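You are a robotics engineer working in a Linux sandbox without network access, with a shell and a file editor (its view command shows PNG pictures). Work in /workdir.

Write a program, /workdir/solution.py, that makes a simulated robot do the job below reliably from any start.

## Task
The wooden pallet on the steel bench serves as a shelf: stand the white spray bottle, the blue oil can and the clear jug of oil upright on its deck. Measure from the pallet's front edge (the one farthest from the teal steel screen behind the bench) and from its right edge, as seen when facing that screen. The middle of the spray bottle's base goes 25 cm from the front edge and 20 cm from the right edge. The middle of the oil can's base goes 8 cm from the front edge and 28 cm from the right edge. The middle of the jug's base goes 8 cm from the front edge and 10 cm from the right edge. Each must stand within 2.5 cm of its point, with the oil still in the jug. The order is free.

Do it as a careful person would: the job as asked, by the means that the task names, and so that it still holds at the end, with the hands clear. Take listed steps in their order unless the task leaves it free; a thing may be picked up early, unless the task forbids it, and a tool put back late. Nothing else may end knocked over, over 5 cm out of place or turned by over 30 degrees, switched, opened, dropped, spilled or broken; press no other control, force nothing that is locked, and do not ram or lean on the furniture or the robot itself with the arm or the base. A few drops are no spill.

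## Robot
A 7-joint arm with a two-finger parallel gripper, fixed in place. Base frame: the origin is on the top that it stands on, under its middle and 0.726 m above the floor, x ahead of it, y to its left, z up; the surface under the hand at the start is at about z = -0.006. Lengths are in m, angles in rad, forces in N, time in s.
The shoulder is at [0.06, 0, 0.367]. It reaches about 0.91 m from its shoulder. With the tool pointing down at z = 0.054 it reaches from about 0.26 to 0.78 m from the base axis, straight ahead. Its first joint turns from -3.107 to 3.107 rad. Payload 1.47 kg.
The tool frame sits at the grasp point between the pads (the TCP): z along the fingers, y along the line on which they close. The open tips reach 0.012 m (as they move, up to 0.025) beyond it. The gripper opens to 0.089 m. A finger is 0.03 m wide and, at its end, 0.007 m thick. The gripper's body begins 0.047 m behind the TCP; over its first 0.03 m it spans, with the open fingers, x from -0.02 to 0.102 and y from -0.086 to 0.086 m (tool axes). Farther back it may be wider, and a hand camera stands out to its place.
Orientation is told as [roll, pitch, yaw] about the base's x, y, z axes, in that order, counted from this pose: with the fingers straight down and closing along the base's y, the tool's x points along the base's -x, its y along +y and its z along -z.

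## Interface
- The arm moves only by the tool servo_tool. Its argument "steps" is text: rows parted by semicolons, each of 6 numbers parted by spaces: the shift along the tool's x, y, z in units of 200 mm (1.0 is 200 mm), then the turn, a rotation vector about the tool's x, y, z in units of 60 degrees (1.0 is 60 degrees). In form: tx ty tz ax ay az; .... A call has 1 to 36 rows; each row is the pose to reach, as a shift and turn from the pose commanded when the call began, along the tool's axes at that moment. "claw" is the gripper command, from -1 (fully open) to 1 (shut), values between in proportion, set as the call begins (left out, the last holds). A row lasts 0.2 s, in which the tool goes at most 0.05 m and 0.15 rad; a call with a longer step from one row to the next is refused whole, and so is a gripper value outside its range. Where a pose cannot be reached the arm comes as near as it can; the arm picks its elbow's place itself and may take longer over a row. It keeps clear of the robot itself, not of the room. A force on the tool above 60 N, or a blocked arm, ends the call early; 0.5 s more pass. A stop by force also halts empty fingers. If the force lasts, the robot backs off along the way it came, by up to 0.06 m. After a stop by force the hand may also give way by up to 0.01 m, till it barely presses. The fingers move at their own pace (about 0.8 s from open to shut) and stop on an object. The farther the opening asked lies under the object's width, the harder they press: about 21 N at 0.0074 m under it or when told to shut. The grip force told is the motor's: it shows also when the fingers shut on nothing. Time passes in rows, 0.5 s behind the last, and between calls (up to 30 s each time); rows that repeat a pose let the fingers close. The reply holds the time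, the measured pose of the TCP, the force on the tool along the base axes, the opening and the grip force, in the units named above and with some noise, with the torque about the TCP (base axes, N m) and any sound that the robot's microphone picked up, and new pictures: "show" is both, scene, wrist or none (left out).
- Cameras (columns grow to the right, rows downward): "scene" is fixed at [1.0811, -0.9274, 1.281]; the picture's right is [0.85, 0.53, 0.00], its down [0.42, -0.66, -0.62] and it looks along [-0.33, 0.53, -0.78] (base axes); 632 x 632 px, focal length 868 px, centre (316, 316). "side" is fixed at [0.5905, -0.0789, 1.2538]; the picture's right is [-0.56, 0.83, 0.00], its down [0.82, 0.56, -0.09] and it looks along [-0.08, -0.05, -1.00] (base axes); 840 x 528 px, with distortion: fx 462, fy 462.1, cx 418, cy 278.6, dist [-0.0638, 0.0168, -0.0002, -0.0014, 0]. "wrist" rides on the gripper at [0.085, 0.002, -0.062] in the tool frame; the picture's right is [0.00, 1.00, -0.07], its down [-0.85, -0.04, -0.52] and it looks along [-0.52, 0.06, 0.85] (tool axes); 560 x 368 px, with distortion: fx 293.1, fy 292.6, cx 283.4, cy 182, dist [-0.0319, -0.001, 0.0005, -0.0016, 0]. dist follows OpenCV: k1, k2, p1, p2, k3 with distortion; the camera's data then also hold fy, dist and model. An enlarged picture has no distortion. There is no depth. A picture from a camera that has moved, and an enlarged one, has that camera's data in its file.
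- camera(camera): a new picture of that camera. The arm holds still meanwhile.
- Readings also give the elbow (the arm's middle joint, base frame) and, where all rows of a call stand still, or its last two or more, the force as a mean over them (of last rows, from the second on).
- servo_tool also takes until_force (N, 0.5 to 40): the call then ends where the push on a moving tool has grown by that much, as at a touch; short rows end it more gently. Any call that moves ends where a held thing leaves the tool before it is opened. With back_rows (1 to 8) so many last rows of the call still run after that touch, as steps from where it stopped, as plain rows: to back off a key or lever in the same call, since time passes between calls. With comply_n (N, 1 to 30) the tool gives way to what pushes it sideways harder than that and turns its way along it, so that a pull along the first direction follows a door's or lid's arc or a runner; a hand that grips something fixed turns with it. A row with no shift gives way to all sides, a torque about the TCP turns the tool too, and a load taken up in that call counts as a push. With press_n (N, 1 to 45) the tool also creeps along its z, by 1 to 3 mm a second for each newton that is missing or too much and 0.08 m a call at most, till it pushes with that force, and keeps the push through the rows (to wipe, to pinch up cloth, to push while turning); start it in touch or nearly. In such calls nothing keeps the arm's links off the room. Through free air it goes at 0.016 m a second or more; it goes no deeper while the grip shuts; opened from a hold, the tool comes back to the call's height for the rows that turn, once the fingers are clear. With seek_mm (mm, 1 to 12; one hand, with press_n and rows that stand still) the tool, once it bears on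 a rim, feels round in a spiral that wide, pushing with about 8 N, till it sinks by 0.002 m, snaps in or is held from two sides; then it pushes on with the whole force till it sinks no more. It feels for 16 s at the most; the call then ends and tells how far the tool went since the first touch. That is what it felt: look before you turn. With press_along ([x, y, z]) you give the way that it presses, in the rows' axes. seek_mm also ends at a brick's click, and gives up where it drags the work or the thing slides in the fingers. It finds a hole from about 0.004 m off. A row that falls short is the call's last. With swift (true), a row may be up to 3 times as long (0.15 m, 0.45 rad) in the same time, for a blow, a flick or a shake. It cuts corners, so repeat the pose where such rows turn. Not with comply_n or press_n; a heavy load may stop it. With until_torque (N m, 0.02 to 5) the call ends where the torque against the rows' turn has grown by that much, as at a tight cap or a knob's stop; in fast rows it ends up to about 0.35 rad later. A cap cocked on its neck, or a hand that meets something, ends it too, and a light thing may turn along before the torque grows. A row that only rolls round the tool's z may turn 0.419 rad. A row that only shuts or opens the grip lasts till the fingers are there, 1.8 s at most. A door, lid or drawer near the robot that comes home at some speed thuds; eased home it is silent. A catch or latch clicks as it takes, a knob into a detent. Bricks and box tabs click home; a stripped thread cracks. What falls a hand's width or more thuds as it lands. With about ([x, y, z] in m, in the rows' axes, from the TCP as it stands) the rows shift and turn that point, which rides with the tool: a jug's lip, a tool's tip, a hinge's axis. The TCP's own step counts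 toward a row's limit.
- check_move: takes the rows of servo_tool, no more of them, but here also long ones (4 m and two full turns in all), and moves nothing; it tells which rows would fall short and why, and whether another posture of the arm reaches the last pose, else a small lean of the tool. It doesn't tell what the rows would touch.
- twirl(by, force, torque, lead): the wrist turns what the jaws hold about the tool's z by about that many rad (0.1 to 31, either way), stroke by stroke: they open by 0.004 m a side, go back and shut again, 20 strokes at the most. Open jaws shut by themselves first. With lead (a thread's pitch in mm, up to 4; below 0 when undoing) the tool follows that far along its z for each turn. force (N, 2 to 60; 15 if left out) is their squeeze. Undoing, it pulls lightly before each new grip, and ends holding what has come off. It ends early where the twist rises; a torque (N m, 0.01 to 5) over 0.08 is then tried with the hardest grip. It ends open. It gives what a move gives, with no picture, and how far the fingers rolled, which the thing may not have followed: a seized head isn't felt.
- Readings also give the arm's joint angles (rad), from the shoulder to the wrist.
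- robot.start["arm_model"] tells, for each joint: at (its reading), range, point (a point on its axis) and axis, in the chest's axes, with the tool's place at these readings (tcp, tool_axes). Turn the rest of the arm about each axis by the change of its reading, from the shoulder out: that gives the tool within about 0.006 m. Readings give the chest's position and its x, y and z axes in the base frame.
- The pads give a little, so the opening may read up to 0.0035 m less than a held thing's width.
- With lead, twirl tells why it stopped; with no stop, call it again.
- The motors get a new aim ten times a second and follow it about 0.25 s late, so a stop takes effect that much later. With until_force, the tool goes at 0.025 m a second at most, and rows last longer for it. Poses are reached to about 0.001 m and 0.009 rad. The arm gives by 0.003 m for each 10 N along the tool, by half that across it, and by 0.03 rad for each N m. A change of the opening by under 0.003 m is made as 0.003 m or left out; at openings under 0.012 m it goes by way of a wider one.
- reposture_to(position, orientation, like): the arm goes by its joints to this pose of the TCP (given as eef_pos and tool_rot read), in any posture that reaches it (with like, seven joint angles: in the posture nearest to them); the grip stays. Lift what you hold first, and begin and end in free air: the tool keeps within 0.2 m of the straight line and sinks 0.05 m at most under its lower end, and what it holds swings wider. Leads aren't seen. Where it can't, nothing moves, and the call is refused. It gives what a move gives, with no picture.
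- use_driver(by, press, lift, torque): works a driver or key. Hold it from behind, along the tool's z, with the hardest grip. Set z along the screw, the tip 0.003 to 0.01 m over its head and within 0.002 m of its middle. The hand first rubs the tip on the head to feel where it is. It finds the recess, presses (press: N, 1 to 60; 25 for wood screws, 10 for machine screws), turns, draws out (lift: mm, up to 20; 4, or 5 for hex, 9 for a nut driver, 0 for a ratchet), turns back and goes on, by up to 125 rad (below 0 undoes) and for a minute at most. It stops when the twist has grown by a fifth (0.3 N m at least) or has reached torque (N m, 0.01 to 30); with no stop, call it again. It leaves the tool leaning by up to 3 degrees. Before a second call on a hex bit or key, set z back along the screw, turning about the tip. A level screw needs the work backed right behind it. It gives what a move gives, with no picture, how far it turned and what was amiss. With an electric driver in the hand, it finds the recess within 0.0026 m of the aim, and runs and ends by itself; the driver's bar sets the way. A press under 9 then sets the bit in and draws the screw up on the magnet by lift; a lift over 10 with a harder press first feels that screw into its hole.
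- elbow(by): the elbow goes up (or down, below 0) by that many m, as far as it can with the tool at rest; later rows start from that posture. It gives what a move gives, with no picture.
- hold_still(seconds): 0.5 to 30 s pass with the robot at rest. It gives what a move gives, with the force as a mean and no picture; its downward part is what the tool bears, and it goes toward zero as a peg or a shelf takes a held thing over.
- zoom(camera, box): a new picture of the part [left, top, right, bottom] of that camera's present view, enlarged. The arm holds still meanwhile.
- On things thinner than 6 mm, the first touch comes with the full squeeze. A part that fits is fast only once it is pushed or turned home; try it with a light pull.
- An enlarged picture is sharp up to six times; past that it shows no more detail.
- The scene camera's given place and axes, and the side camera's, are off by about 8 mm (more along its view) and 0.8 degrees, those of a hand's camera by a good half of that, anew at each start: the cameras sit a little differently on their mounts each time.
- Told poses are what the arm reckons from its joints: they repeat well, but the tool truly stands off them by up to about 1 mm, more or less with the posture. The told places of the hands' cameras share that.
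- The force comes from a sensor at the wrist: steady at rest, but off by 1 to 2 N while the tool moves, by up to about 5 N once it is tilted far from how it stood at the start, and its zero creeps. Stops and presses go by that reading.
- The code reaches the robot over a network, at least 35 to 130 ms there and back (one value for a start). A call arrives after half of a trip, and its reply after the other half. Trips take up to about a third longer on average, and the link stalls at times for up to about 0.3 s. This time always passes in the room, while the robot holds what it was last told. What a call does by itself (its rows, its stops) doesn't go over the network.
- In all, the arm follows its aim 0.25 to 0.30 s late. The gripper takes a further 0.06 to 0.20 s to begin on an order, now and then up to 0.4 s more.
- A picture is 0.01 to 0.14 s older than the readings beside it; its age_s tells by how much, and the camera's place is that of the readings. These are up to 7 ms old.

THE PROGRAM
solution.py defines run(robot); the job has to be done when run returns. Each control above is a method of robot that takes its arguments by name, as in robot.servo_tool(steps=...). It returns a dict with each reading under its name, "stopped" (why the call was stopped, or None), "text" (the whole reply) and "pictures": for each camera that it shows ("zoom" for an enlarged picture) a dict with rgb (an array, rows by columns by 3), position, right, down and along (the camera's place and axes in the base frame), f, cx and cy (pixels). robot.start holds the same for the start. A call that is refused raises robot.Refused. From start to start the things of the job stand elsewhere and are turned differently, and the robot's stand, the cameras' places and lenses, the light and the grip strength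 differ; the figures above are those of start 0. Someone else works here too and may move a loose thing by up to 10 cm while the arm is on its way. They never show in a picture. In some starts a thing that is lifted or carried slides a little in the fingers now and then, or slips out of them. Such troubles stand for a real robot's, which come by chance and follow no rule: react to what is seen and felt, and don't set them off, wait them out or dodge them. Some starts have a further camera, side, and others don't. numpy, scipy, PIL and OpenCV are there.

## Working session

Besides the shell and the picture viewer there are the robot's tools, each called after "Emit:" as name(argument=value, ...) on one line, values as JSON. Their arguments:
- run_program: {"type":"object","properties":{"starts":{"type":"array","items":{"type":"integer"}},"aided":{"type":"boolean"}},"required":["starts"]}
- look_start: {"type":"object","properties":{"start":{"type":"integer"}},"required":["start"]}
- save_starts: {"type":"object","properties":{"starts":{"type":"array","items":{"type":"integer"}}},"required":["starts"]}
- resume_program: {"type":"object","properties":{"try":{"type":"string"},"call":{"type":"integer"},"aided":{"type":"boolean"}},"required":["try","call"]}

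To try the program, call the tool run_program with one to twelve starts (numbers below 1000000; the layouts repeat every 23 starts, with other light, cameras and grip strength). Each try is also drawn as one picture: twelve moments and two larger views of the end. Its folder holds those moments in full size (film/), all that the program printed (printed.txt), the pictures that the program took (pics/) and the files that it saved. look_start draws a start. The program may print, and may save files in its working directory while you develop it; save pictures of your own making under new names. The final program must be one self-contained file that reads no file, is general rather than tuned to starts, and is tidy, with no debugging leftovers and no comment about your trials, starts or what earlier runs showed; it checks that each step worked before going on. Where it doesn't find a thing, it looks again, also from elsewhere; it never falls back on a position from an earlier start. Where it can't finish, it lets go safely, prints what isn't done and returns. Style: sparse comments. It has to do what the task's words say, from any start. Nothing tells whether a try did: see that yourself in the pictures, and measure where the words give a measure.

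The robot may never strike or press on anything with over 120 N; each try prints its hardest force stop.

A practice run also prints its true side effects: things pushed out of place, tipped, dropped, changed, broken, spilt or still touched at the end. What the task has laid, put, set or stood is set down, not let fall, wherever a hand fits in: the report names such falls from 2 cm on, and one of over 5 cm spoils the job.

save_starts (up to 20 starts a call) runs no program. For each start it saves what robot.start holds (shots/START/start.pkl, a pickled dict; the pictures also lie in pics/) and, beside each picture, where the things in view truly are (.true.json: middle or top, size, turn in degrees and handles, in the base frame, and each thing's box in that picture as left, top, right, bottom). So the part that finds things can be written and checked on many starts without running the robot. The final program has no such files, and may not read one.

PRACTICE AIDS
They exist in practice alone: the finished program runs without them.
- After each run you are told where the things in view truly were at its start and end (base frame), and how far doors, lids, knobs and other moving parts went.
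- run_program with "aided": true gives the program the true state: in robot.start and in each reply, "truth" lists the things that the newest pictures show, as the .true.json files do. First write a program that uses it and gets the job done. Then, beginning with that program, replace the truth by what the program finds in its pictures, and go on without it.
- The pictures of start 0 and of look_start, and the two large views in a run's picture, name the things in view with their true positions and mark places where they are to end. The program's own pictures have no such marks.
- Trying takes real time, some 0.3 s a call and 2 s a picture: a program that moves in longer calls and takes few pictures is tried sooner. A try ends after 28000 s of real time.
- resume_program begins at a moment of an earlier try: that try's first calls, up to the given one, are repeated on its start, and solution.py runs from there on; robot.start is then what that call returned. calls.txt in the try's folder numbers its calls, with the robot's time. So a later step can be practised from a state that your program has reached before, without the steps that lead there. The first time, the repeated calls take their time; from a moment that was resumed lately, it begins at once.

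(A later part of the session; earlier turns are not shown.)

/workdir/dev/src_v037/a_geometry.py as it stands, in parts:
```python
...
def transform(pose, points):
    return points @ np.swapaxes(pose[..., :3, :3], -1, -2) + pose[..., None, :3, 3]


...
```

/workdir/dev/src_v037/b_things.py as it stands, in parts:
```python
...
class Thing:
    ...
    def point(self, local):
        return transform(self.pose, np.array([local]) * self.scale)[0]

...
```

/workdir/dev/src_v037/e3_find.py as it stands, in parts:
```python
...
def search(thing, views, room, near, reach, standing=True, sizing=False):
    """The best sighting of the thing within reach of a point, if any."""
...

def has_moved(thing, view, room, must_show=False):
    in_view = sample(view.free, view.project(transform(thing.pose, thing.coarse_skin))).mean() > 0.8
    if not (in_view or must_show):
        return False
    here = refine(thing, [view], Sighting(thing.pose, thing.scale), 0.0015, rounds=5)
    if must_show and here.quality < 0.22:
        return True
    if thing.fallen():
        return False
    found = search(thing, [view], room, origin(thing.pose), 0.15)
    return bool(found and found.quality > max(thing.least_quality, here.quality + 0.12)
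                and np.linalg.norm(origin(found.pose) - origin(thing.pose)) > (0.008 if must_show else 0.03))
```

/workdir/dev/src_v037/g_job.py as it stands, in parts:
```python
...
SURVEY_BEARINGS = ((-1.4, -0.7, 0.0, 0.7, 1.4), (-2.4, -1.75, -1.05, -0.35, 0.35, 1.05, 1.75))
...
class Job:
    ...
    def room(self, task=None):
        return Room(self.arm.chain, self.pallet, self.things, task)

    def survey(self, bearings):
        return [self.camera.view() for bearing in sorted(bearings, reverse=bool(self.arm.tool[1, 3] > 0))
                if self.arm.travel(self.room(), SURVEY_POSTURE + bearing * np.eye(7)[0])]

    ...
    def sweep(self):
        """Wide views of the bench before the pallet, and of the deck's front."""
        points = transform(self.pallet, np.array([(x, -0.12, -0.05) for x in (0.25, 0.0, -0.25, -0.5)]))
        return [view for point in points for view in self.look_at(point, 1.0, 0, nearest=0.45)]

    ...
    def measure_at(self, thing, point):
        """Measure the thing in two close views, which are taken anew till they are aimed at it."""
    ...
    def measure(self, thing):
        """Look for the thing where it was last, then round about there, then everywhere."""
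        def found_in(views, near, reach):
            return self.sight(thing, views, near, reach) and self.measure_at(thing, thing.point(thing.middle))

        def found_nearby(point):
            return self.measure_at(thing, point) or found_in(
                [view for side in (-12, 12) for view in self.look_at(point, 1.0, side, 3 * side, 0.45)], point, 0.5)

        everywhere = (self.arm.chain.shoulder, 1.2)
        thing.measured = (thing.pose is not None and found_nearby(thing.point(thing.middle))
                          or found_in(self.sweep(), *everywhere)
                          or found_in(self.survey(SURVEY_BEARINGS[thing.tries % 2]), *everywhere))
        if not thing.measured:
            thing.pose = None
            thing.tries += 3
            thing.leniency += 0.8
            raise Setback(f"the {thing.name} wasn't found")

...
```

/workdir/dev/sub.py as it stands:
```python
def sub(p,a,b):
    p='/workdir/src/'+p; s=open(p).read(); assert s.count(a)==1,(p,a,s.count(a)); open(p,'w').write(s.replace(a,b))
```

```bash
cd /workdir && cp -r src dev/src_v038 && cat > /tmp/e.py <<'E'
exec(open('dev/sub.py').read())
sub('g_job.py','''        everywhere = (self.arm.chain.shoulder, 1.2)
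        thing.measured = (thing.pose is not None and found_nearby(thing.point(thing.middle))
                          or found_in(self.sweep(), *everywhere)
                          or found_in(self.survey(SURVEY_BEARINGS[thing.tries % 2]), *everywhere))
        if not thing.measured:
''','''        def found_anywhere(near):
            swept = self.sweep()
            if found_in(swept, near, 1.2):
                return True
            surveyed = self.survey(SURVEY_BEARINGS[thing.tries % 2])
            return found_in(surveyed, near, 1.2) or any(
                self.measure_at(thing, point) for point in glimpses(thing, swept + surveyed, self.room(thing), near, 1))

        thing.measured = (thing.pose is not None and found_nearby(thing.point(thing.middle))
                          or found_anywhere(self.arm.chain.shoulder))
        if not thing.measured:
''')
sub('e3_find.py','''def has_moved(''','''def glimpses(thing, views, room, near, reach):
    """The likeliest points at which a single view shows the thing upright: it may be hidden in the others."""
    sightings = filter(None, (search(thing, [view], room, near, reach) for view in views))
    return [transform(sighting.pose, np.array([thing.middle]))[0]
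            for sighting in sorted(sightings, key=lambda sighting: -sighting.quality)[:3]
            if sighting.quality > thing.least_quality + 0.1]


def has_moved(''')
E
python3 /tmp/e.py && awk 'length>120' src/*.py; sh build.sh dev/trace.py; cat src/b_things.py
```

```text
# ---------------------------------------------------------------- the three things
# A thing's frame sits in the middle of its base, with x toward its handle or the back of its head.

def rings(*levels, count=32):
    """Corners of a convex body given as level ellipses (z, radius) or (z, along x, along y)."""
    angle = np.arange(count) * 2 * np.pi / count
    return np.vstack([np.c_[radii[0] * np.cos(angle), radii[-1] * np.sin(angle), np.full(count, z)]
                      for z, *radii in levels])


def slab(outline, half_width):
    """Corners of a convex (x, z) outline drawn out along y."""
    return np.array([(x, y, z) for x, z in outline for y in (-half_width, half_width)])


def bent_rod(colour, *stations):
    """Convex pieces of a rod through stations (x, z, half thickness, half width)."""
    stations = np.array(stations)
    middles = np.c_[stations[:, 0], np.zeros(len(stations)), stations[:, 1]]
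    normals = np.cross(unit(np.gradient(middles, axis=0)), [0, 1, 0])
    angle = np.arange(12) * np.pi / 6
    sections = [middle + np.outer(np.cos(angle), thick * normal) + np.outer(np.sin(angle), [0, wide, 0])
                for middle, normal, (thick, wide) in zip(middles, normals, stations[:, 2:])]
    return [(colour, np.vstack(pair)) for pair in zip(sections, sections[1:])]


def facets_of(parts, spacing):
    """Evenly spread points on the parts, with their normals and colours."""
    weights = np.array([(i, j, 20 - i - j) for i in range(21) for j in range(21 - i)]) / 20
    hulls = [(colour, ConvexHull(corners)) for colour, corners in parts]
    points = np.vstack([(weights @ hull.points[hull.simplices]).reshape(-1, 3) for _, hull in hulls])
    normals = np.vstack([hull.equations[:, :3] for _, hull in hulls]).repeat(len(weights), axis=0)
    colours = np.hstack([[colour] * len(hull.simplices) for colour, hull in hulls]).repeat(len(weights))
    order = np.random.default_rng(0).permutation(len(points))
    kept = order[np.unique(np.round(points[order] / spacing), axis=0, return_index=True)[1]]
    return points[kept], normals[kept], colours[kept]


def strokes_along(spacing, *corners):
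    """Short strokes (n, 2, 3) that follow one another through the corners."""
    points = [np.linspace(a, b, 2 + int(np.linalg.norm(np.subtract(b, a)) / spacing))
              for a, b in zip(corners, corners[1:])]
    return np.vstack([np.stack([run[:-1], run[1:]], axis=1) for run in points])


def hoop(z, radius, lip=0.0):
    """Strokes round a level circle that bulges toward -x by lip."""
    angle = np.linspace(-np.pi, np.pi, 101)
    radius = radius + lip * np.exp(-(angle / 0.25) ** 2)
    return strokes_along(1, *np.c_[-radius * np.cos(angle), radius * np.sin(angle), np.full(len(angle), z)])


def pinch_from_above(x, lowest, heading, tilt):
    """A hand that closes along y, with its pads about x and their lowest corner at the given height."""
    drop = 0.024 * np.cos(np.radians(tilt)) + 0.015 * abs(np.sin(np.radians(tilt)))
    ahead = 0.006 * np.sin(np.radians(tilt)) * np.cos(np.radians(heading))
    return hand_pose([x - ahead, 0, lowest + drop], heading, tilt)


@dataclass
class Grasp:
    pose: np.ndarray
    back_off: np.ndarray
    opening: float
    widths: tuple
    cost: float
    firm: bool = True
    overrun: float = 0.02  # how far the hand feels on for the ground, in setting the thing down
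    sink: float = 0.0  # how far the opened jaws go down, to get out from under an overhang
    swing: float = 0.0  # torque per radian with which a thing that hangs askew twists the hand


class Thing:
    name = ""
    goal = (0.0, 0.0)  # from the pallet's front edge, from its right edge
    parts = ()  # convex pieces: colour, corners
    lines = {}  # borders that show besides the parts' outlines
    middle = (0.0, 0.0, 0.0)
    least_quality = 0.0  # of a credible sighting
    may_lie = True

    def __init__(self):
        self.pose = None
        self.scale = np.ones(3)
        self.measured = False
        self.tries = 0
        self.leniency = 0.0  # toward its colours
        corners = np.vstack([corners for _, corners in self.parts])
        directions = np.array(list(product((-1, -0.4, 0, 0.4, 1), repeat=3)))
        self.extremes = corners[np.unique(np.argmax(corners @ directions.T, axis=0))]
        self.fine_skin = facets_of(self.parts, 0.007)[0]
        self.coarse_skin = np.vstack([facets_of(self.parts, 0.035)[0], self.extremes])
        self.facets = facets_of(self.parts, 0.02)

    def point(self, local):
        return transform(self.pose, np.array([local]) * self.scale)[0]

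    def fallen(self):
        return lean_of(self.pose) > FALLEN_LEAN

    def sides(self, *tilts):
        """Sides, tilts and rolls with which a hand can come at it; there are more where it lies."""
        if self.fallen():
            return product((1, -1), (*tilts, 100, 112, 125, 140), (0, np.pi))
        return product((1, -1), tilts, (0,))

    def spot(self, pallet):
        return transform(pallet, np.array([[-self.goal[1], self.goal[0], 0.0]]))[0]

    def miss(self, pallet):
        """How far it stands from its point."""
        if self.pose is None or self.fallen():
            return np.inf
        return np.linalg.norm(origin(self.pose) - self.spot(pallet))


class SprayBottle(Thing):
    name = "spray bottle"
    goal = (0.25, 0.20)
    middle = (0.0, 0.0, 0.15)
    least_quality = 0.45
    parts = [
        ("label", rings((0.0, 0.047, 0.025), (0.008, 0.054, 0.03), (0.10, 0.054, 0.03))),
        ("white", rings((0.10, 0.054, 0.03), (0.12, 0.0485, 0.0275), (0.135, 0.041, 0.023), (0.183, 0.0135))),
        ("white", rings((0.175, 0.014), (0.206, 0.0135))),
        ("green", rings((0.206, 0.016), (0.222, 0.0165))),
        ("green", rings((0.222, 0.011), (0.237, 0.011))),
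        ("white", np.vstack([
            slab([(-0.042, 0.248), (-0.043, 0.267), (0.027, 0.265), (0.037, 0.236), (-0.015, 0.241)], 0.012),
            slab([(-0.041, 0.244), (-0.042, 0.27), (0.0235, 0.27), (0.04, 0.234)], 0.0075)])),
        ("green", slab([(-0.057, 0.251), (-0.057, 0.265), (-0.044, 0.265), (-0.044, 0.251)], 0.008)),
        *bent_rod("green", (-0.037, 0.243, 0.003, 0.006), (-0.045, 0.22, 0.002, 0.007), (-0.042, 0.198, 0.003, 0.006)),
    ]

    def grasps(self):
        """Holds of the collar, behind the trigger and under the head, or else pinches of the head's flat sides."""
        _, width, height = self.scale
        grasps = [Grasp(pinch_from_above(0.0, 0.233 * height, heading, tilt), 0.06 * UP, 0.08,
                        (0.017, 0.028 * width), 4 + abs(tilt - 25) / 100, firm=False)
                  for heading, tilts in ((180, range(-30, 81, 10)), (0, range(-30, 41, 10))) for tilt in tilts]
        short = 0.011 if self.fallen() else 0.003
        for (side, tilt, roll), heading in product(self.sides(55, 68, 78, 88), (85, 100, 115, 130)):
            pose = hand_pose([0.0015, 0, (0.19 + 0.00017 * tilt) * height], heading * side, tilt)
            grasps.append(Grasp(pose @ upright(-short * UP, roll), -0.06 * unit(pose[:3, 2] * [1, 1, 0]), 0.045,
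                                (0.022, 0.04), abs(heading - 110) / 60 + (88 - tilt) / 18, sink=0.005, swing=1.1))
        return grasps


class OilCan(Thing):
    name = "oil can"
    goal = (0.08, 0.28)
    middle = (-0.01, 0.0, 0.09)
    spout = (-0.074, 0.0, 0.182)
    least_quality = 0.38
    parts = [
        ("blue", rings((0.0, 0.036), (0.004, 0.039), (0.066, 0.039), (0.092, 0.018))),
        ("brass", rings((0.094, 0.0185), (0.108, 0.0195), (0.113, 0.008))),
        ("brass", rings((0.113, 0.007), (0.131, 0.008), count=16)),
        *bent_rod("brass", (0.0, 0.126, 0.004, 0.004), (-0.007, 0.142, 0.004, 0.005), (-0.0165, 0.156, 0.004, 0.0045),
                  (-0.036, 0.17, 0.004, 0.004), (-0.06, 0.18, 0.003, 0.0035), (-0.09, 0.1825, 0.003, 0.003),
                  (-0.121, 0.181, 0.002, 0.0025)),
        *bent_rod("steel", (0.008, 0.1245, 0.001, 0.006), (0.03, 0.131, 0.001, 0.006), (0.06, 0.118, 0.001, 0.006)),
        *bent_rod("blue", (0.02, 0.106, 0.0015, 0.008), (0.057, 0.098, 0.0015, 0.007), (0.063, 0.0845, 0.0015, 0.007),
                  (0.0615, 0.0295, 0.0015, 0.007), (0.039, 0.016, 0.0015, 0.007)),
    ]

    def grasps(self):
        """Holds of the handle, with one finger through it, or else pinches of the spout's root."""
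        length, _, height = self.scale
        grasps = [Grasp(pinch_from_above(-0.011 * length, 0.132 * height, heading, tilt), 0.07 * UP, 0.07,
                        (0.003, 0.019), 4 + abs(tilt - 20) / 100, firm=False)
                  for heading, tilts in ((180, range(0, 71, 10)), (0, range(-30, 21, 10))) for tilt in tilts]
        for side, tilt, roll in self.sides(50, 60, 70, 80, 90):
            handle = hand_pose([0.0622 * length, 0, (0.052 + 0.0002 * tilt) * height], 90 * side, tilt)
            grasps.append(Grasp(handle @ upright(-0.006 * UP, roll), -0.05 * handle[:3, 2], 0.016, (0.0005, 0.012),
                                abs(90 - tilt) / 30, sink=0.002))
            for around in (0, 0.4, -0.4, 0.8, -0.8) if self.fallen() else (0,):
                spout = (shift([-0.0125 * length, 0, 0.151 * height]) @ turn(around * np.array([-0.64, 0, 0.77]))
                         @ hand_pose(np.zeros(3), 90 * side, tilt, -40 * side) @ upright(-0.004 * UP, roll))
                grasps.append(Grasp(spout, -0.06 * spout[:3, 2], 0.04, (0.003, 0.019),
                                    7 + abs(90 - tilt) / 30 + abs(around), firm=False))
        return grasps


class Jug(Thing):
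    name = "jug"
    goal = (0.08, 0.10)
    middle = (0.0, 0.0, 0.10)
    hook = (0.074, 0.0, 0.062)  # in the gap behind the handle
    wedging = 0.5  # a rod jams in that gap at a little over this skew
    least_quality = 0.26
    may_lie = False
    height = 0.145
    parts = [
        ("clear", rings((0.0, 0.0495), (height, 0.0603))),
        ("clear", np.vstack([slab([(-0.0535, height)], 0.028), slab([(-0.071, height), (-0.055, 0.11)], 0.005)])),
        *bent_rod("clear", (0.058, 0.1255, 0.005, 0.01), (0.085, 0.125, 0.004, 0.01), (0.0975, 0.117, 0.0045, 0.0105),
                  (0.0955, 0.071, 0.004, 0.01), (0.093, 0.0375, 0.005, 0.01)),
        ("oil", rings((0.0475, 0.04), (0.048, 0.052))),
    ]
    lines = {"rim": hoop(height, 0.0602, lip=0.011), "mouth": hoop(height, 0.057, lip=0.0114),
             "oil": hoop(0.047, 0.0515)}

    def grasps(self, tilts=(-25, -12, 0, 12, 25)):
        """Pinches of the wall, clear of the handle and the lip, with the pads along its taper."""
        grasps = []
        for around, side, way, tilt in product((45, 65, 85, 105, 120), (1, -1), (1, -1), tilts):
            depth = 0.032 - abs(tilt) * 0.0005
            pose = turn(np.radians(around * side) * UP) @ hand_pose(
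                [0.0585 - 0.062 * depth, 0, self.height - depth], 90 * way, tilt, 4.5 * way)
            pose[:3, 3] *= self.scale
            grasps.append(Grasp(pose, (depth + 0.04) * UP, 0.044, (0.0015, 0.013),
                                abs(tilt - 3) / 40 + abs(around - 80) / 150))
        return grasps
```

```bash
cd /workdir && cat src/a_geometry.py src/c_plan.py
```

```text
"""Stand the spray bottle, the oil can and the jug of oil on their points on the pallet."""
from copy import copy
from dataclasses import dataclass
from itertools import combinations, product

import cv2
import numpy as np
from scipy.optimize import least_squares
from scipy.spatial import ConvexHull, cKDTree
from scipy.spatial.transform import Rotation

UP = np.array([0.0, 0.0, 1.0])
POINTING_DOWN = np.diag([-1.0, 1.0, -1.0])
FULL_OPENING = 0.089
TRAVEL_HEIGHT = 0.40
FALLEN_LEAN = 0.1
PALLET_HEIGHT = 0.13
BOARDS = ((0.0, 0.097), (0.102, 0.199), (0.229, 0.321))  # from the pallet's front edge


# ---------------------------------------------------------------- geometry

def unit(v):
    return v / np.maximum(np.linalg.norm(v, axis=-1, keepdims=True), 1e-12)


def wrap(angle):
    return (angle + np.pi) % (2 * np.pi) - np.pi


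def make_pose(rotation, position):
    rotation, position = np.asarray(rotation, float), np.asarray(position, float)
    pose = np.zeros(np.broadcast_shapes(rotation.shape[:-2], position.shape[:-1]) + (4, 4))
    pose[..., :3, :3], pose[..., :3, 3], pose[..., 3, 3] = rotation, position, 1
    return pose


def shift(vector):
    return make_pose(np.eye(3), vector)


def turn(rotvec):
    rotvec = np.asarray(rotvec, float)
    matrix = Rotation.from_rotvec(rotvec.reshape(-1, 3)).as_matrix()
    return make_pose(matrix.reshape(rotvec.shape + (3,)), np.zeros(3))


def upright(position, yaw):
    return shift(position) @ turn(np.multiply.outer(yaw, UP))


def origin(pose):
    return pose[..., :3, 3]


def yaw_of(pose):
    return np.arctan2(pose[..., 1, 0], pose[..., 0, 0])


def lean_of(pose):
    return np.arccos(np.clip(pose[..., 2, 2], -1, 1))


def transform(pose, points):
    return points @ np.swapaxes(pose[..., :3, :3], -1, -2) + pose[..., None, :3, 3]


def turn_between(a, b):
    """Rotation vector, in base axes, that takes pose a to pose b."""
    matrix = b[..., :3, :3] @ np.swapaxes(a[..., :3, :3], -1, -2)
    return Rotation.from_matrix(matrix.reshape(-1, 3, 3)).as_rotvec().reshape(matrix.shape[:-1])


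def blend(a, b, share):
    rotation = turn(turn_between(a, b) * share) @ a
    return make_pose(rotation[..., :3, :3], origin(a) + (origin(b) - origin(a)) * share)


def line(a, b, step=0.03, step_angle=0.1):
    """Poses that lead from a to b, without a."""
    count = max(np.linalg.norm(origin(b) - origin(a), axis=-1).max() / step,
                np.linalg.norm(turn_between(a, b), axis=-1).max() / step_angle)
    count = max(1, int(np.ceil(count - 1e-6)))
    return [blend(a, b, k / count) for k in range(1, count + 1)]


def paced(poses, step=0.035, step_angle=0.14):
    """Poses along a path, without the first: slow at its ends and where its own poses lie close."""
    poses = np.array(poses)
    lengths = np.maximum(np.linalg.norm(np.diff(origin(poses), axis=0), axis=1) / step,
                         np.linalg.norm(turn_between(poses[:-1], poses[1:]), axis=1) / step_angle).clip(0.7)
    count = int(lengths.sum()) + 3
    speeds = np.minimum(3, np.minimum(np.arange(count), np.arange(count)[::-1]) + 1)
    covered = np.cumsum(speeds) / speeds.sum() * lengths.sum()
    places = np.interp(covered, np.r_[0, np.cumsum(lengths)], range(len(poses)))
    return [blend(poses[int(place)], poses[int(np.ceil(place))], place % 1) for place in places]


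def hand_pose(position, heading, tilt, bank=0.0):
    """Fingers tilted from straight down toward heading, camera on top; angles in degrees."""
    heading, tilt, bank = np.radians([heading, tilt, bank])
    return upright(position, heading) @ turn([bank, 0, 0]) @ turn([0, -tilt, 0]) @ turn([np.pi, 0, 0])


# ---------------------------------------------------------------- the arm's reach and bulk

# Rods (link, from, to, radius) about the shoulder, with all joints at zero.
ARM_RODS = [
    (0, (0, 0, -0.22), (0, 0, 0), 0.056),
    (1, (0, 0.075, 0), (0, 0.07, 0.1), 0.052),
    (1, (0, 0.01, 0.12), (0, 0, 0.2), 0.05),
    (2, (0.03, 0.03, 0.25), (0.052, 0.03, 0.293), 0.055),
    (3, (0.052, -0.03, 0.293), (0.052, -0.085, 0.293), 0.046),
    (3, (0.03, -0.085, 0.33), (-0.025, -0.075, 0.41), 0.038),
    (3, (-0.025, -0.01, 0.41), (-0.025, 0, 0.49), 0.045),
    (4, (-0.025, -0.035, 0.53), (-0.025, -0.082, 0.59), 0.033),
    (4, (-0.025, -0.075, 0.635), (-0.025, -0.04, 0.635), 0.042),
    (5, (-0.025, 0, 0.635), (-0.101, 0, 0.63), 0.045),
    (5, (-0.101, 0, 0.665), (-0.101, 0, 0.70), 0.043),
]
# Balls (x, y, z, radius) in the tool frame.
HAND_BALLS = [(0, 0, -0.15, 0.05), (0, 0.02, -0.11, 0.038), (0, -0.02, -0.11, 0.038), (0, -0.045, -0.17, 0.014),
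              (-0.04, 0, -0.09, 0.024), (-0.04, 0, -0.11, 0.024), (0.092, 0, -0.076, 0.024), (0.058, 0, -0.107, 0.014)]
STRETCHED_ELBOW = 0.60
LEAST_GAP = 0.008
CARRY_CLEARANCE = 0.03
SKIM_CLEARANCE = 0.012
EASY_REACH = 0.70


def jaw_balls(opening):
    half = opening / 2
    return np.array([(x, side * y, z, radius) for side in (1, -1) for x, y, z, radius in (
        (0.007, half + 0.005, 0.012, 0.011), (-0.007, half + 0.005, 0.012, 0.011), (0, half + 0.004, -0.008, 0.016),
        (0, half + 0.01, -0.032, 0.016), (0, 0.036 + 0.72 * half, -0.058, 0.02), (0, 0.027, -0.072, 0.03))])


class Chain:
    """Kinematics for many postures at once."""

    def __init__(self, start):
        model = start["arm_model"]
        chest = make_pose(np.array(start["chest axes"]).T, start["chest position"])
        self.low, self.high = (np.array(model["range"]) + [0.06, -0.06]).T
        self.points = transform(chest, np.array(model["point"]))
        self.axes = unit(np.array(model["axis"]) @ chest[:3, :3].T)
        self.tool = chest @ make_pose(np.array(model["tool_axes"]).T, model["tcp"])
        links = self.links(-np.array([model["at"]]))
        (self.points,), (self.axes,) = self.joints(links)
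        self.tool = links[0, 6] @ self.tool
        self.shoulder = self.points[0]

        balls = [(link, *(self.shoulder + middle), radius) for link, a, b, radius in ARM_RODS
                 for middle in np.linspace(a, b, 2 + int(np.linalg.norm(np.subtract(b, a)) / 0.05))]
        balls += [(6, *transform(self.tool, np.array([ball[:3]]))[0], ball[3]) for ball in HAND_BALLS]
        balls = np.array(balls)
        self.ball_link, self.ball_middle, self.ball_radius = balls[:, 0].astype(int), balls[:, 1:4], balls[:, 4]
        self.may_meet = np.nonzero(np.subtract.outer(self.ball_link, self.ball_link) >= 3)

    def links(self, angles):
        links = shift(self.points) @ turn(angles[:, :, None] * self.axes) @ shift(-self.points)
        for k in range(1, 7):
            links[:, k] = links[:, k - 1] @ links[:, k]
        return links

    def joints(self, links):
        turns = links[..., :3, :3]
        return (np.einsum("nkij,kj->nki", turns, self.points) + origin(links),
                np.einsum("nkij,kj->nki", turns, self.axes))

    def tool_pose(self, angles):
        return self.links(angles)[:, 6] @ self.tool

    def solve(self, poses, angles, rounds=8):
        """Least joint motion from angles to the poses, as the arm itself does it; also who got there."""
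        angles, busy = angles.copy(), np.arange(len(angles))
        for _ in range(rounds):
            if not len(busy):
                break
            links = self.links(angles[busy])
            tool = links[:, 6] @ self.tool
            error = np.c_[origin(poses[busy]) - origin(tool), 0.3 * turn_between(tool, poses[busy])]
            off = np.linalg.norm(error, axis=1) > 4e-4
            busy, (points, axes) = busy[off], self.joints(links[off])
            rates = np.concatenate([np.cross(axes, origin(tool[off])[:, None] - points), 0.3 * axes], axis=2)
            damped = np.swapaxes(rates, 1, 2) @ rates + 1e-4 * np.eye(6)
            step = (rates @ np.linalg.solve(damped, error[off, :, None]))[..., 0]
            step /= np.maximum(1, np.abs(step).max(axis=1, keepdims=True) / 0.3)
            angles[busy] = np.clip(angles[busy] + step, self.low, self.high)
        reached = angles[:, 3] > STRETCHED_ELBOW
        reached[busy] = False
        return angles, reached

    def bearing(self, position):
        return np.arctan2(position[..., 1] - self.shoulder[1], position[..., 0] - self.shoulder[0])

    def distance(self, position):
        return np.linalg.norm((position - self.shoulder)[..., :2], axis=-1)

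    def postures(self, poses):
        """Several postures for each pose, with the index of the pose that each reaches."""
        seeds = np.array([(-0.6 * swing, 0.3, swing, 1.8, roll, bend, -roll)
                          for swing in (0, 0.9, -0.9) for roll, bend in ((0, 0.6), (1.6, 0.8), (-1.6, 0.8))])
        index = np.repeat(np.arange(len(poses)), len(seeds))
        angles = np.tile(seeds, (len(poses), 1))
        angles[:, 0] += self.bearing(origin(poses))[index]
        angles, reached = self.solve(poses[index], angles, rounds=40)
        return index[reached], angles[reached]

    def balls(self, angles):
        links = self.links(angles)[:, self.ball_link]
        return np.einsum("nkij,kj->nki", links[..., :3, :3], self.ball_middle) + origin(links)

    def own_gap(self, balls):
        a, b = self.may_meet
        return (np.linalg.norm(balls[:, a] - balls[:, b], axis=2) - self.ball_radius[a] - self.ball_radius[b]).min(1)

    def blocking(self, angles, eyes, point):
        """How deep the arm reaches into the view from the eyes to what stands at the point."""
        rays = np.linspace(eyes, point, 8)[:, :, None]
        depth = self.ball_radius - np.linalg.norm(self.balls(angles) - rays, axis=-1)
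        return (depth[..., self.ball_link < 5].max(axis=2).T + np.linspace(0.01, 0.1, 8)).max(axis=1).clip(0)

    def strain(self, angles):
        """A cost for twisted, stretched, laid back or nearly limited postures."""
        spare = np.minimum(angles - self.low, self.high - angles).min(axis=1)
        return (0.1 * np.abs(angles[:, [2, 4, 6]]) @ [1.5, 1, 1] + 2 * np.maximum(0, 0.4 - spare)
                + 2 * np.maximum(0, 0.95 - angles[:, 3]) + 2 * np.maximum(0, -0.6 - angles[:, 1]))


def box_gap(points, boxes):
    """Distance from points to the nearest of the boxes (x0, x1, y0, y1, z0, z1)."""
    x, y, z = np.moveaxis(points, -1, 0)
    return np.sqrt(np.min([(x - x.clip(x0, x1)) ** 2 + (y - y.clip(y0, y1)) ** 2 + (z - z.clip(z0, z1)) ** 2
                           for x0, x1, y0, y1, z0, z1 in boxes], axis=0))


def crowding(gap, ample=0.045, least=LEAST_GAP):
    return np.where(gap < least, np.inf, 2 * (np.maximum(0, ample - gap) / (ample - least)) ** 2)


class Room:
    """What the arm keeps off. The pallet's frame: deck's front right corner, x to the right, y to the back."""

    STAND = [(-0.13, 0.142, -0.12, 0.222, 0.0, 0.10), (-0.11, -0.05, 0.14, 0.20, 0.0, 2.0)]
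    UNKNOWN_HEIGHT = 0.28  # all below this is shunned till the pallet is found
    DECK = (-0.9, 0.0, 0.0, 1.2, -1.0, 0.0)
    BENCH = (-3.0, 3.0, -3.0, 3.0, -1.0, -PALLET_HEIGHT)
    # Space that is left to the cartons beside and behind the free part of the deck.
    STORES = [(-1.2, -0.385, 0.0, 0.7, 0.0, 0.18), (-1.2, -0.385, -0.09, 0.0, 0.125, 0.17),
              (-0.9, 0.0, 0.37, 0.7, 0.0, 0.15), (-1.5, 1.0, 0.7, 2.0, -1.0, 0.3),
              (0.0, 0.32, 0.02, 0.7, -1.0, -0.005), (0.32, 1.0, 0.0, 0.7, -1.0, 0.06),
              (-1.3, -0.655, -0.5, 0.0, -1.0, -0.08)]

    def __init__(self, chain, pallet=None, things=(), task=None):
        self.chain, self.pallet = chain, pallet
        self.bystanders = [thing for thing in things if thing is not task]
        self.into_pallet = None if pallet is None else np.linalg.inv(pallet)
        skins = {thing: transform(thing.pose, thing.fine_skin * thing.scale)
                 for thing in things if thing.pose is not None}
        self.task = cKDTree(skins.pop(task)) if task in skins else None
        self.others = cKDTree(np.vstack(list(skins.values()))) if skins else None

    def gap(self, points, resting=False):
        """Free distance around points; resting leaves out the tops that things stand on."""
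        gap = box_gap(points, self.STAND)
        if self.into_pallet is None:
            gap = np.minimum(gap, points[..., 2] - self.UNKNOWN_HEIGHT)
        else:
            boxes = self.STORES if resting else [*self.STORES, self.DECK, self.BENCH]
            gap = np.minimum(gap, box_gap(transform(self.into_pallet, points), boxes))
        if self.others:
            gap = np.minimum(gap, self.others.query(points, distance_upper_bound=0.11)[0])
        return gap

    def ground(self, points):
        """The height of the deck or the bench under the points."""
        beside = box_gap(transform(self.into_pallet, points) * [1, 1, 0], [self.DECK]) > 0
        return self.pallet[2, 3] - PALLET_HEIGHT * beside

    def bears(self, points):
        """Whether a thing would stand firmly at these points: well on a board, or on the bench before the pallet."""
        x, y, _ = transform(self.into_pallet, points).T
        on_board = np.any([(near + 0.025 < y) & (y < far - 0.025) for near, far in BOARDS], axis=0) & (x < -0.05)
        return on_board | (-0.305 < y) & (y < -0.125) & (x > -0.59)

    def ramp(self, points):
        """How far points lie under the deck, or under a steep slope that leads up to it."""
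        local = transform(self.into_pallet, points)
        return -2.5 * np.maximum(0, box_gap(local * [1, 1, 0], [self.DECK]) - 0.025) - local[..., 2]

    def arm_gap(self, angles, opening, holding=False):
        """Least free distance around arm and hand. Only the jaws may come near the thing of the task."""
        chain, jaws = self.chain, jaw_balls(opening)
        balls = chain.balls(angles)
        moving = chain.ball_link > 0
        gap = self.gap(balls[:, moving])
        if self.task and not holding:
            gap = np.minimum(gap, self.task.query(balls[:, moving], distance_upper_bound=0.11)[0] + 0.004)
        jaw_gap = self.gap(transform(chain.tool_pose(angles), jaws[:, :3])) - jaws[:, 3]
        return np.min([(gap - chain.ball_radius[moving]).min(1), jaw_gap.min(1), 2 * chain.own_gap(balls)], axis=0)

    def follow(self, angles, path, opening, holding=False):
        """Postures at the end of a path and the least gap on the way, -1 where it can't be followed."""
        angles, gap = angles.copy(), np.ones(len(angles))
        for poses in path:
            live = np.flatnonzero(gap > -1)
            if not len(live):
                break
            poses = np.broadcast_to(poses, (len(angles), 4, 4))
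            after, reached = self.chain.solve(poses[live], angles[live])
            reached &= np.abs(after - angles[live]).max(axis=1) < 0.5
            gap[live] = np.where(reached, np.minimum(gap[live], self.arm_gap(after, opening, holding)), -1)
            angles[live] = after
        return angles, gap


# ---------------------------------------------------------------- planning

def raised(poses, least=0.0):
    rise = np.maximum(least, TRAVEL_HEIGHT - poses[..., 2, 3])
    return shift(np.multiply.outer(rise, UP)) @ poses


def way_out(tool, back_off):
    """Poses from a grasp up to the height at which the hand travels."""
    clear = shift(back_off) @ tool
    return line(tool, clear) + line(clear, raised(clear), step=0.04)


@dataclass
class Carry:
    cost: float
    choice: int
    across: list
    down: np.ndarray


def best_carry(room, thing, angles, grasps, batches):
    """The cheapest of these ways that is clear and can be followed.

    A batch holds, for each of its ways: the grasp's number, the cost so far, a guess of the whole cost,
    the thing's poses on the way, and its pose at the end.
    """
    chain, opening = room.chain, max(grasp.opening for grasp in grasps)
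    best = None
    for choice, cost, guess, stations, ends in batches:
        if best and best.cost < guess.min() + 0.5:
            break
        held = np.array([grasps[k].pose for k in choice])
        across, down = [station @ held for station in stations], ends @ held
        path = line(thing.pose @ held, across[0], step=0.05) + across + line(across[-1], down, step=0.05)
        final, gap = room.follow(angles[choice], path, opening, True)
        clear = ends @ shift([grasps[k].back_off for k in choice]) @ held
        gap = np.minimum(gap, room.follow(final, line(down, clear), opening, True)[1])
        cost = cost + chain.strain(final) + crowding(gap)
        live = np.flatnonzero(np.isfinite(cost))
        if not len(live):
            continue
        swept = transform(np.array(stations)[:, live], thing.coarse_skin * thing.scale)
        column_gap = chain.distance(swept) - 0.07
        # Where the thing already stands close to something, it only has to get away from it.
        leeway = np.maximum(0, 0.02 - 0.3 * np.linalg.norm(swept - swept[0], axis=-1))
        cost[live] += crowding((np.minimum(room.gap(swept, True), column_gap) + leeway).min(axis=(0, 2)), least=0.015)
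        k = np.argmin(cost)
        if cost[k] < (best.cost if best else np.inf):
            best = Carry(cost[k], choice[k], [poses[k] for poses in across], down[k])
    return best


def ways_to_spot(room, thing, grasps, costs):
    """Batches of ways that take the thing, upright and low, to its point on the pallet."""
    chain, opening = room.chain, max(grasp.opening for grasp in grasps)
    start, target, skin = origin(thing.pose), thing.spot(room.pallet), thing.coarse_skin * thing.scale

    def moved(position, spin):
        return upright(position, spin) @ shift(-start) @ thing.pose

    choice, extra = (a.ravel() for a in np.meshgrid(np.arange(len(grasps)), np.radians(np.arange(-180, 181, 15))))
    spin = wrap(chain.bearing(target) - chain.bearing(start)) + extra
    ends = moved(target, spin)
    index, final = chain.postures(ends @ np.array([grasp.pose for grasp in grasps])[choice])
    end_cost = np.full(len(choice), np.inf)
    if len(index):
        np.minimum.at(end_cost, index, chain.strain(final) + crowding(room.arm_gap(final, opening, True)))
    base_cost = costs[choice] + 0.15 * np.abs(extra) + crowding(room.gap(transform(ends, skin), True).min(1))

    routes = np.array(list(product((0.008 - PALLET_HEIGHT, 0, 0.035, 0.08, 0.17), (0, 0.07, -0.07, 0.16, -0.16))))
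    route_cost = 6 * (routes[:, 0] - routes[0, 0]) + 2 * np.abs(routes[:, 1])
    guess = (base_cost + end_cost)[:, None] + route_cost
    ranked = np.argsort(guess, axis=None)[:min(1500, np.isfinite(guess).sum())]
    sideways = np.cross(UP, target - start) / max(0.2, np.linalg.norm(target - start))
    for first in range(0, len(ranked), 100):
        end, route = np.unravel_index(ranked[first:first + 100], guess.shape)
        count = int(max(3, np.linalg.norm(target - start) / 0.03, np.abs(spin[end]).max() / 0.15))
        stations = []
        for share in np.linspace(0, 1, count + 1):
            position = start + (target - start) * share + np.outer(routes[route, 1], sideways) * np.sin(np.pi * share)
            position[:, 2] = room.pallet[2, 3] + CARRY_CLEARANCE
            station = moved(position, spin[end] * share)
            level = np.maximum(routes[route, 0], room.ramp(transform(station, skin)).max(1) + CARRY_CLEARANCE)
            stations.append(shift(np.outer(level, UP)) @ station)
        yield choice[end], base_cost[end] + route_cost[route], guess[end, route], stations, ends[end]


def ways_to_stand(room, thing, grasps, costs):
    """Batches of ways that stand a fallen thing up near where it lies, with its foot trailing on the ground."""
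    random = np.random.default_rng(0)
    start, skin = origin(thing.pose), thing.coarse_skin * thing.scale
    righting = unit(np.cross(thing.pose[:3, 2], UP)) * lean_of(thing.pose)
    belly, lowest = thing.point(0.4 * np.array(thing.middle)), transform(thing.pose, skin)[:, 2].min()
    for spread in np.linspace(0.015, 0.12, 12):
        spots = belly + spread * random.standard_normal((2000, 3))
        spots[:, 2] = room.ground(spots)
        spots = spots[room.bears(spots) & (np.abs(spots[:, 2] - lowest) < PALLET_HEIGHT / 2)][:200]
        if not len(spots):
            continue
        choice, spin = random.integers(len(grasps), size=len(spots)), random.uniform(-np.pi, np.pi, len(spots))
        stations = []
        for share in np.linspace(0, 1, 21):
            station = upright(start + (spots - start) * share, spin * share) @ turn(righting * share) @ shift(-start)
            level = lowest + (spots[:, 2] - lowest) * share + 0.012 * share ** 2
            rise = level - transform(station @ thing.pose, skin)[..., 2].min(1)
            stations.append(shift(np.outer(rise, UP)) @ station @ thing.pose)
        deck_gap = box_gap(transform(room.into_pallet @ np.array(stations), skin), [room.DECK])
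        fouling = np.maximum(0, np.minimum(deck_gap[0] + 0.002, 0.015) - deck_gap).max(axis=2).mean(axis=0)
        remoteness = np.abs(room.chain.distance(spots) - 0.5)
        cost = (costs[choice] + 10 * np.linalg.norm((spots - belly)[:, :2], axis=1) + 0.3 * np.abs(spin)
                + 800 * fouling + 15 * np.maximum(0, remoteness - 0.22))
        yield choice, cost, cost + 40 * spread, stations, make_pose(stations[-1][:, :3, :3], spots)


def skimming(start, end):
    """A way for a thing that keeps it barely off the ground."""
    return np.array([shift(SKIM_CLEARANCE * UP) @ pose for pose in [start, *line(start, end, step=0.012)]] + [end])


def plan_carry(room, thing, angles, grasps, costs, way=None):
    if way is None:
        batches = (ways_to_stand if thing.fallen() else ways_to_spot)(room, thing, grasps, costs)
    else:
        poses = way[:, None].repeat(len(grasps), axis=1)
        batches = [(np.arange(len(grasps)), costs, costs, poses[:-1], poses[-1])]
    return best_carry(room, thing, angles, grasps, batches)


@dataclass
class Pick:
    cost: float
    thing: Thing
    grasp: Grasp
    posture: np.ndarray  # at the height of travel, over the grasp
    room: Room
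    way: np.ndarray  # the thing's poses, if it is neither stood up nor taken to its point


def plan_pick(room, thing, grasps, way=None):
    """The best of these grasps with which the thing can also be carried."""
    chain = room.chain
    tools = thing.pose @ np.array([grasp.pose for grasp in grasps])
    back_offs = np.array([grasp.back_off for grasp in grasps]) @ thing.pose[:3, :3].T
    openings = np.array([grasp.opening for grasp in grasps])
    index, angles = chain.postures(tools)
    costs = np.array([grasp.cost for grasp in grasps])[index] + chain.strain(angles)
    above = angles.copy()
    for opening in set(openings[index]):
        group = np.flatnonzero(openings[index] == opening)
        tool = tools[index[group]]
        above[group], gap = room.follow(angles[group], [tool] + way_out(tool, back_offs[index[group]]), opening)
        costs[group] += crowding(gap) + 0.3 * chain.strain(above[group])
    ranked = np.argsort(costs)[:np.isfinite(costs).sum()]
    ranked = [k for n, k in enumerate(ranked) if np.sum(index[ranked[:n]] == index[k]) < 2]
    if way is None:
        ranked = ranked[:60]
    carry = ranked and plan_carry(room, thing, angles[ranked], [grasps[k] for k in index[ranked]], costs[ranked], way)
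    if not carry:
        return None
    k = ranked[carry.choice]
    return Pick(carry.cost, thing, grasps[index[k]], above[k], room, way)


def cheapest(picks):
    return min(filter(None, picks), key=lambda pick: pick.cost, default=None)


def plan_shift(room, thing, grasps, wanted):
    """A pick that turns and shifts the thing over the ground, so that one of the wanted grasps can take it on."""
    if not plan_pick(room, thing, grasps, skimming(thing.pose, thing.pose)):
        return None
    random, skin = np.random.default_rng(0), thing.coarse_skin * thing.scale
    belly, found = thing.point(0.4 * np.array(thing.middle)), []
    for size in np.arange(0.4, 5, 0.002):
        move, spin = min(size, 1) * random.normal(0, [0.12, 0.12, 0]), wrap(size * random.normal(0, 1.5))
        shifted = copy(thing)
        shifted.pose = upright(belly + move, spin) @ shift(-belly) @ thing.pose
        way = skimming(thing.pose, shifted.pose)
        deck_gap = box_gap(transform(room.into_pallet @ way, skin), [room.DECK]).min(1)
        if (not room.bears(belly + [move]) or np.ptp(room.ground(origin(way)))
                or deck_gap.min() < min(deck_gap[0] - 0.002, 0.015)):
            continue
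        onward = plan_pick(Room(room.chain, room.pallet, [shifted, *room.bystanders], shifted), shifted, wanted)
        pick = onward and plan_pick(room, thing, grasps, way)
        if pick:
            pick.cost += onward.cost + 8 * np.linalg.norm(move) + 0.3 * abs(spin)
            found.append(pick)
        if len(found) >= (16 if size < 1 else 4):
            break
    return cheapest(found)


def nearer_places(room, thing):
    """Poses on the bench within easy reach, with x toward the thing."""
    place = origin(thing.pose)
    poses = upright(place, room.chain.bearing(place) + np.array([0, 0.2, -0.2]))
    poses = poses @ shift([EASY_REACH - room.chain.distance(place), 0, 0])
    return poses[room.bears(origin(poses))]


def plan_hook(room, jug, can):
    """A pick that draws a far can nearer with its spout wedged behind the jug's handle, and puts the jug back."""
    def hooked(pose, skew):
        return pose @ upright(can.scale * can.spout, side * (np.pi / 2 - skew)) @ shift(-jug.scale * jug.hook)

    side, picks = np.sign(wrap(room.chain.bearing(origin(can.pose)) - yaw_of(can.pose))), []
    for place, skew, sense in product(nearer_places(room, can), (0.5, 0.3, 0.1, -0.15), (1, -1)):
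        end = place @ turn(-side * np.pi / 2 * UP)
        squared = upright(origin(blend(can.pose, end, 0.3)), yaw_of(end))
        tow = [hooked(can.pose, skew), hooked(squared, jug.wedging), hooked(end, jug.wedging), hooked(end, 0.1)]
        aside = shift(-0.08 * place[:3, 0]) @ tow[-1]
        spin = (yaw_of(aside) - yaw_of(jug.pose)) % (2 * np.pi * sense)
        out = upright(np.linspace(origin(jug.pose), origin(aside), 24), yaw_of(jug.pose) + np.linspace(0, spin, 24))
        out[:, 2, 3] = room.pallet[2, 3] - PALLET_HEIGHT
        out[:, 2, 3] += room.ramp(transform(out, jug.coarse_skin)).max(1).clip(0) + CARRY_CLEARANCE
        aside, before, after = shift(0.05 * UP) @ np.array([aside, tow[0], tow[-1]])
        legs = [out[-1], aside, before, *tow, after, aside, out[-1]]
        way = [pose for a, b in zip(legs, legs[1:]) for pose in paced([a, b], step=0.012, step_angle=0.06)]
        picks.append(plan_pick(room, jug, jug.grasps((25, 32, 39, 46)), np.array([*out, *way, *out[::-1], jug.pose])))
    return cheapest(picks)
```

Emit:
run_program(starts=[3467])

```text
start 3467: the program crashed; ended at 112 s after 55 calls; force stops 0; side effects: none; picture: runs/039_start3467/film.png
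truly, at the start (base frame, m): spray bottle middle [0.181, -0.162, 0.131], turned -97.0 degrees; front of the pallet top [0.408, -0.063, 0.126], turned -97.0 degrees; oil can middle [0.075, 0.356, 0.083], turned -2.0 degrees; oil jug middle [0.04, -0.405, 0.069], turned -97.0 degrees; lined carton right flap middle [0.464, 0.119, 0.233], turned to 256.0 degrees (shut 0.0, open 256.0); spray bottle trigger middle [0.185, -0.126, 0.221], turned to -0.0 degrees (shut 0.0, open 20.0); paper wrapper middle [0.37, 0.194, 0.162], its own corners [[0.36, 0.242, 0.167], [0.361, 0.147, 0.167], [0.381, 0.145, 0.154], [0.384, 0.241, 0.154]], 28% lying open; paper wrapper middle [0.432, 0.193, 0.162], its own corners [[0.444, 0.144, 0.164], [0.44, 0.238, 0.164], [0.421, 0.241, 0.157], [0.418, 0.145, 0.156]], 28% lying open; paper wrapper middle [0.34, 0.194, 0.162], its own corners [[0.352, 0.145, 0.163], [0.348, 0.24, 0.163], [0.329, 0.243, 0.156], [0.326, 0.147, 0.156]], 29% lying open; paper wrapper middle [0.462, 0.193, 0.162], its own corners [[0.451, 0.241, 0.165], [0.453, 0.146, 0.164], [0.473, 0.144, 0.152], [0.476, 0.239, 0.153]], 29% lying open; paper wrapper middle [0.386, 0.194, 0.141], its own corners [[0.374, 0.242, 0.146], [0.375, 0.146, 0.146], [0.399, 0.145, 0.134], [0.399, 0.241, 0.136]], 28% lying open; paper wrapper middle [0.419, 0.193, 0.142], its own corners [[0.429, 0.145, 0.147], [0.428, 0.24, 0.147], [0.407, 0.241, 0.134], [0.407, 0.145, 0.134]], 29% lying open; paper wrapper middle [0.358, 0.194, 0.141], its own corners [[0.37, 0.145, 0.146], [0.369, 0.241, 0.146], [0.345, 0.242, 0.134], [0.346, 0.146, 0.136]], 29% lying open; paper wrapper middle [0.446, 0.193, 0.141], its own corners [[0.434, 0.241, 0.144], [0.435, 0.146, 0.144], [0.461, 0.144, 0.135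], [0.46, 0.241, 0.137]], 29% lying open; paper wrapper middle [0.324, 0.194, 0.141], its own corners [[0.313, 0.242, 0.146], [0.314, 0.147, 0.145], [0.338, 0.146, 0.135], [0.337, 0.242, 0.136]], 30% lying open; paper wrapper middle [0.481, 0.192, 0.142], its own corners [[0.491, 0.144, 0.147], [0.49, 0.239, 0.147], [0.468, 0.241, 0.133], [0.468, 0.145, 0.135]], 28% lying open
truly, at the end (base frame, m): spray bottle middle [0.181, -0.162, 0.131], turned -97.0 degrees; front of the pallet top [0.408, -0.063, 0.126], turned -97.0 degrees; oil can middle [0.075, 0.356, 0.083], turned -2.0 degrees; oil jug middle [0.04, -0.405, 0.069], turned -97.0 degrees
truly, parts that move: lined carton right flap turns from 0 (shut) to 256 (open) degrees: 256 at the start, 256 to 256 on the way, 256 at the end; spray bottle trigger turns from 0 (shut) to 20 (open) degrees: -0 at the start, -0 to -0 on the way, -0 at the end; lined carton far flap turns from 0 (shut) to 152 (open) degrees: 152 at the start, 152 to 152 on the way, 152 at the end; lined carton left flap turns from 0 (shut) to 178 (open) degrees: 178 at the start, 178 to 178 on the way, 178 at the end; lined carton near flap turns from 0 (shut) to 186 (open) degrees: 186 at the start, 186 to 186 on the way, 186 at the end; flapped carton near flap turns from 0 (shut) to 186 (open) degrees: 186 at the start, 186 to 186 on the way, 186 at the end
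Traceback (most recent call last):
  File "solution.py", line 1710, in run
    try: _run(Spy(robot))
         ~~~~^^^^^^^^^^^^
  File "solution.py", line 1657, in run
    job.work()
    ~~~~~~~~^^
  File "solution.py", line 1638, in work
    if not self.step():
           ~~~~~~~~~^^
  File "solution.py", line 1621, in step
    self.measure(thing)
    ~~~~~~~~~~~~^^^^^^^
  File "solution.py", line 1679, in g
    try: r = f(*a, **k)
             ~^^^^^^^^^
  File "solution.py", line 1447, in measure
    or found_anywhere(self.arm.chain.shoulder))
       ~~~~~~~~~~~~~~^^^^^^^^^^^^^^^^^^^^^^^^^
  File "solution.py", line 1443, in found_anywhere
    return found_in(surveyed, near, 1.2) or any(
                                            ~~~^
  File "solution.py", line 1444, in <genexpr>
    self.measure_at(thing, point) for point in glimpses(thing, swept + surveyed, self.room(thing), near, 1))
    ~~~~~~~~~~~~~~~^^^^^^^^^^^^^^
  File "solution.py", line 1419, in measure_at
    size = 0.17 if thing.fallen() else 0.14
                   ~~~~~~~~~~~~^^
  File "solution.py", line 203, in fallen
    return lean_of(self.pose) > FALLEN_LEAN
           ~~~~~~~^^^^^^^^^^^
  File "solution.py", line 61, in lean_of
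    return np.arccos(np.clip(pose[..., 2, 2], -1, 1))
                             ~~~~^^^^^^^^^^^
TypeError: 'NoneType' object is not subscriptable
```

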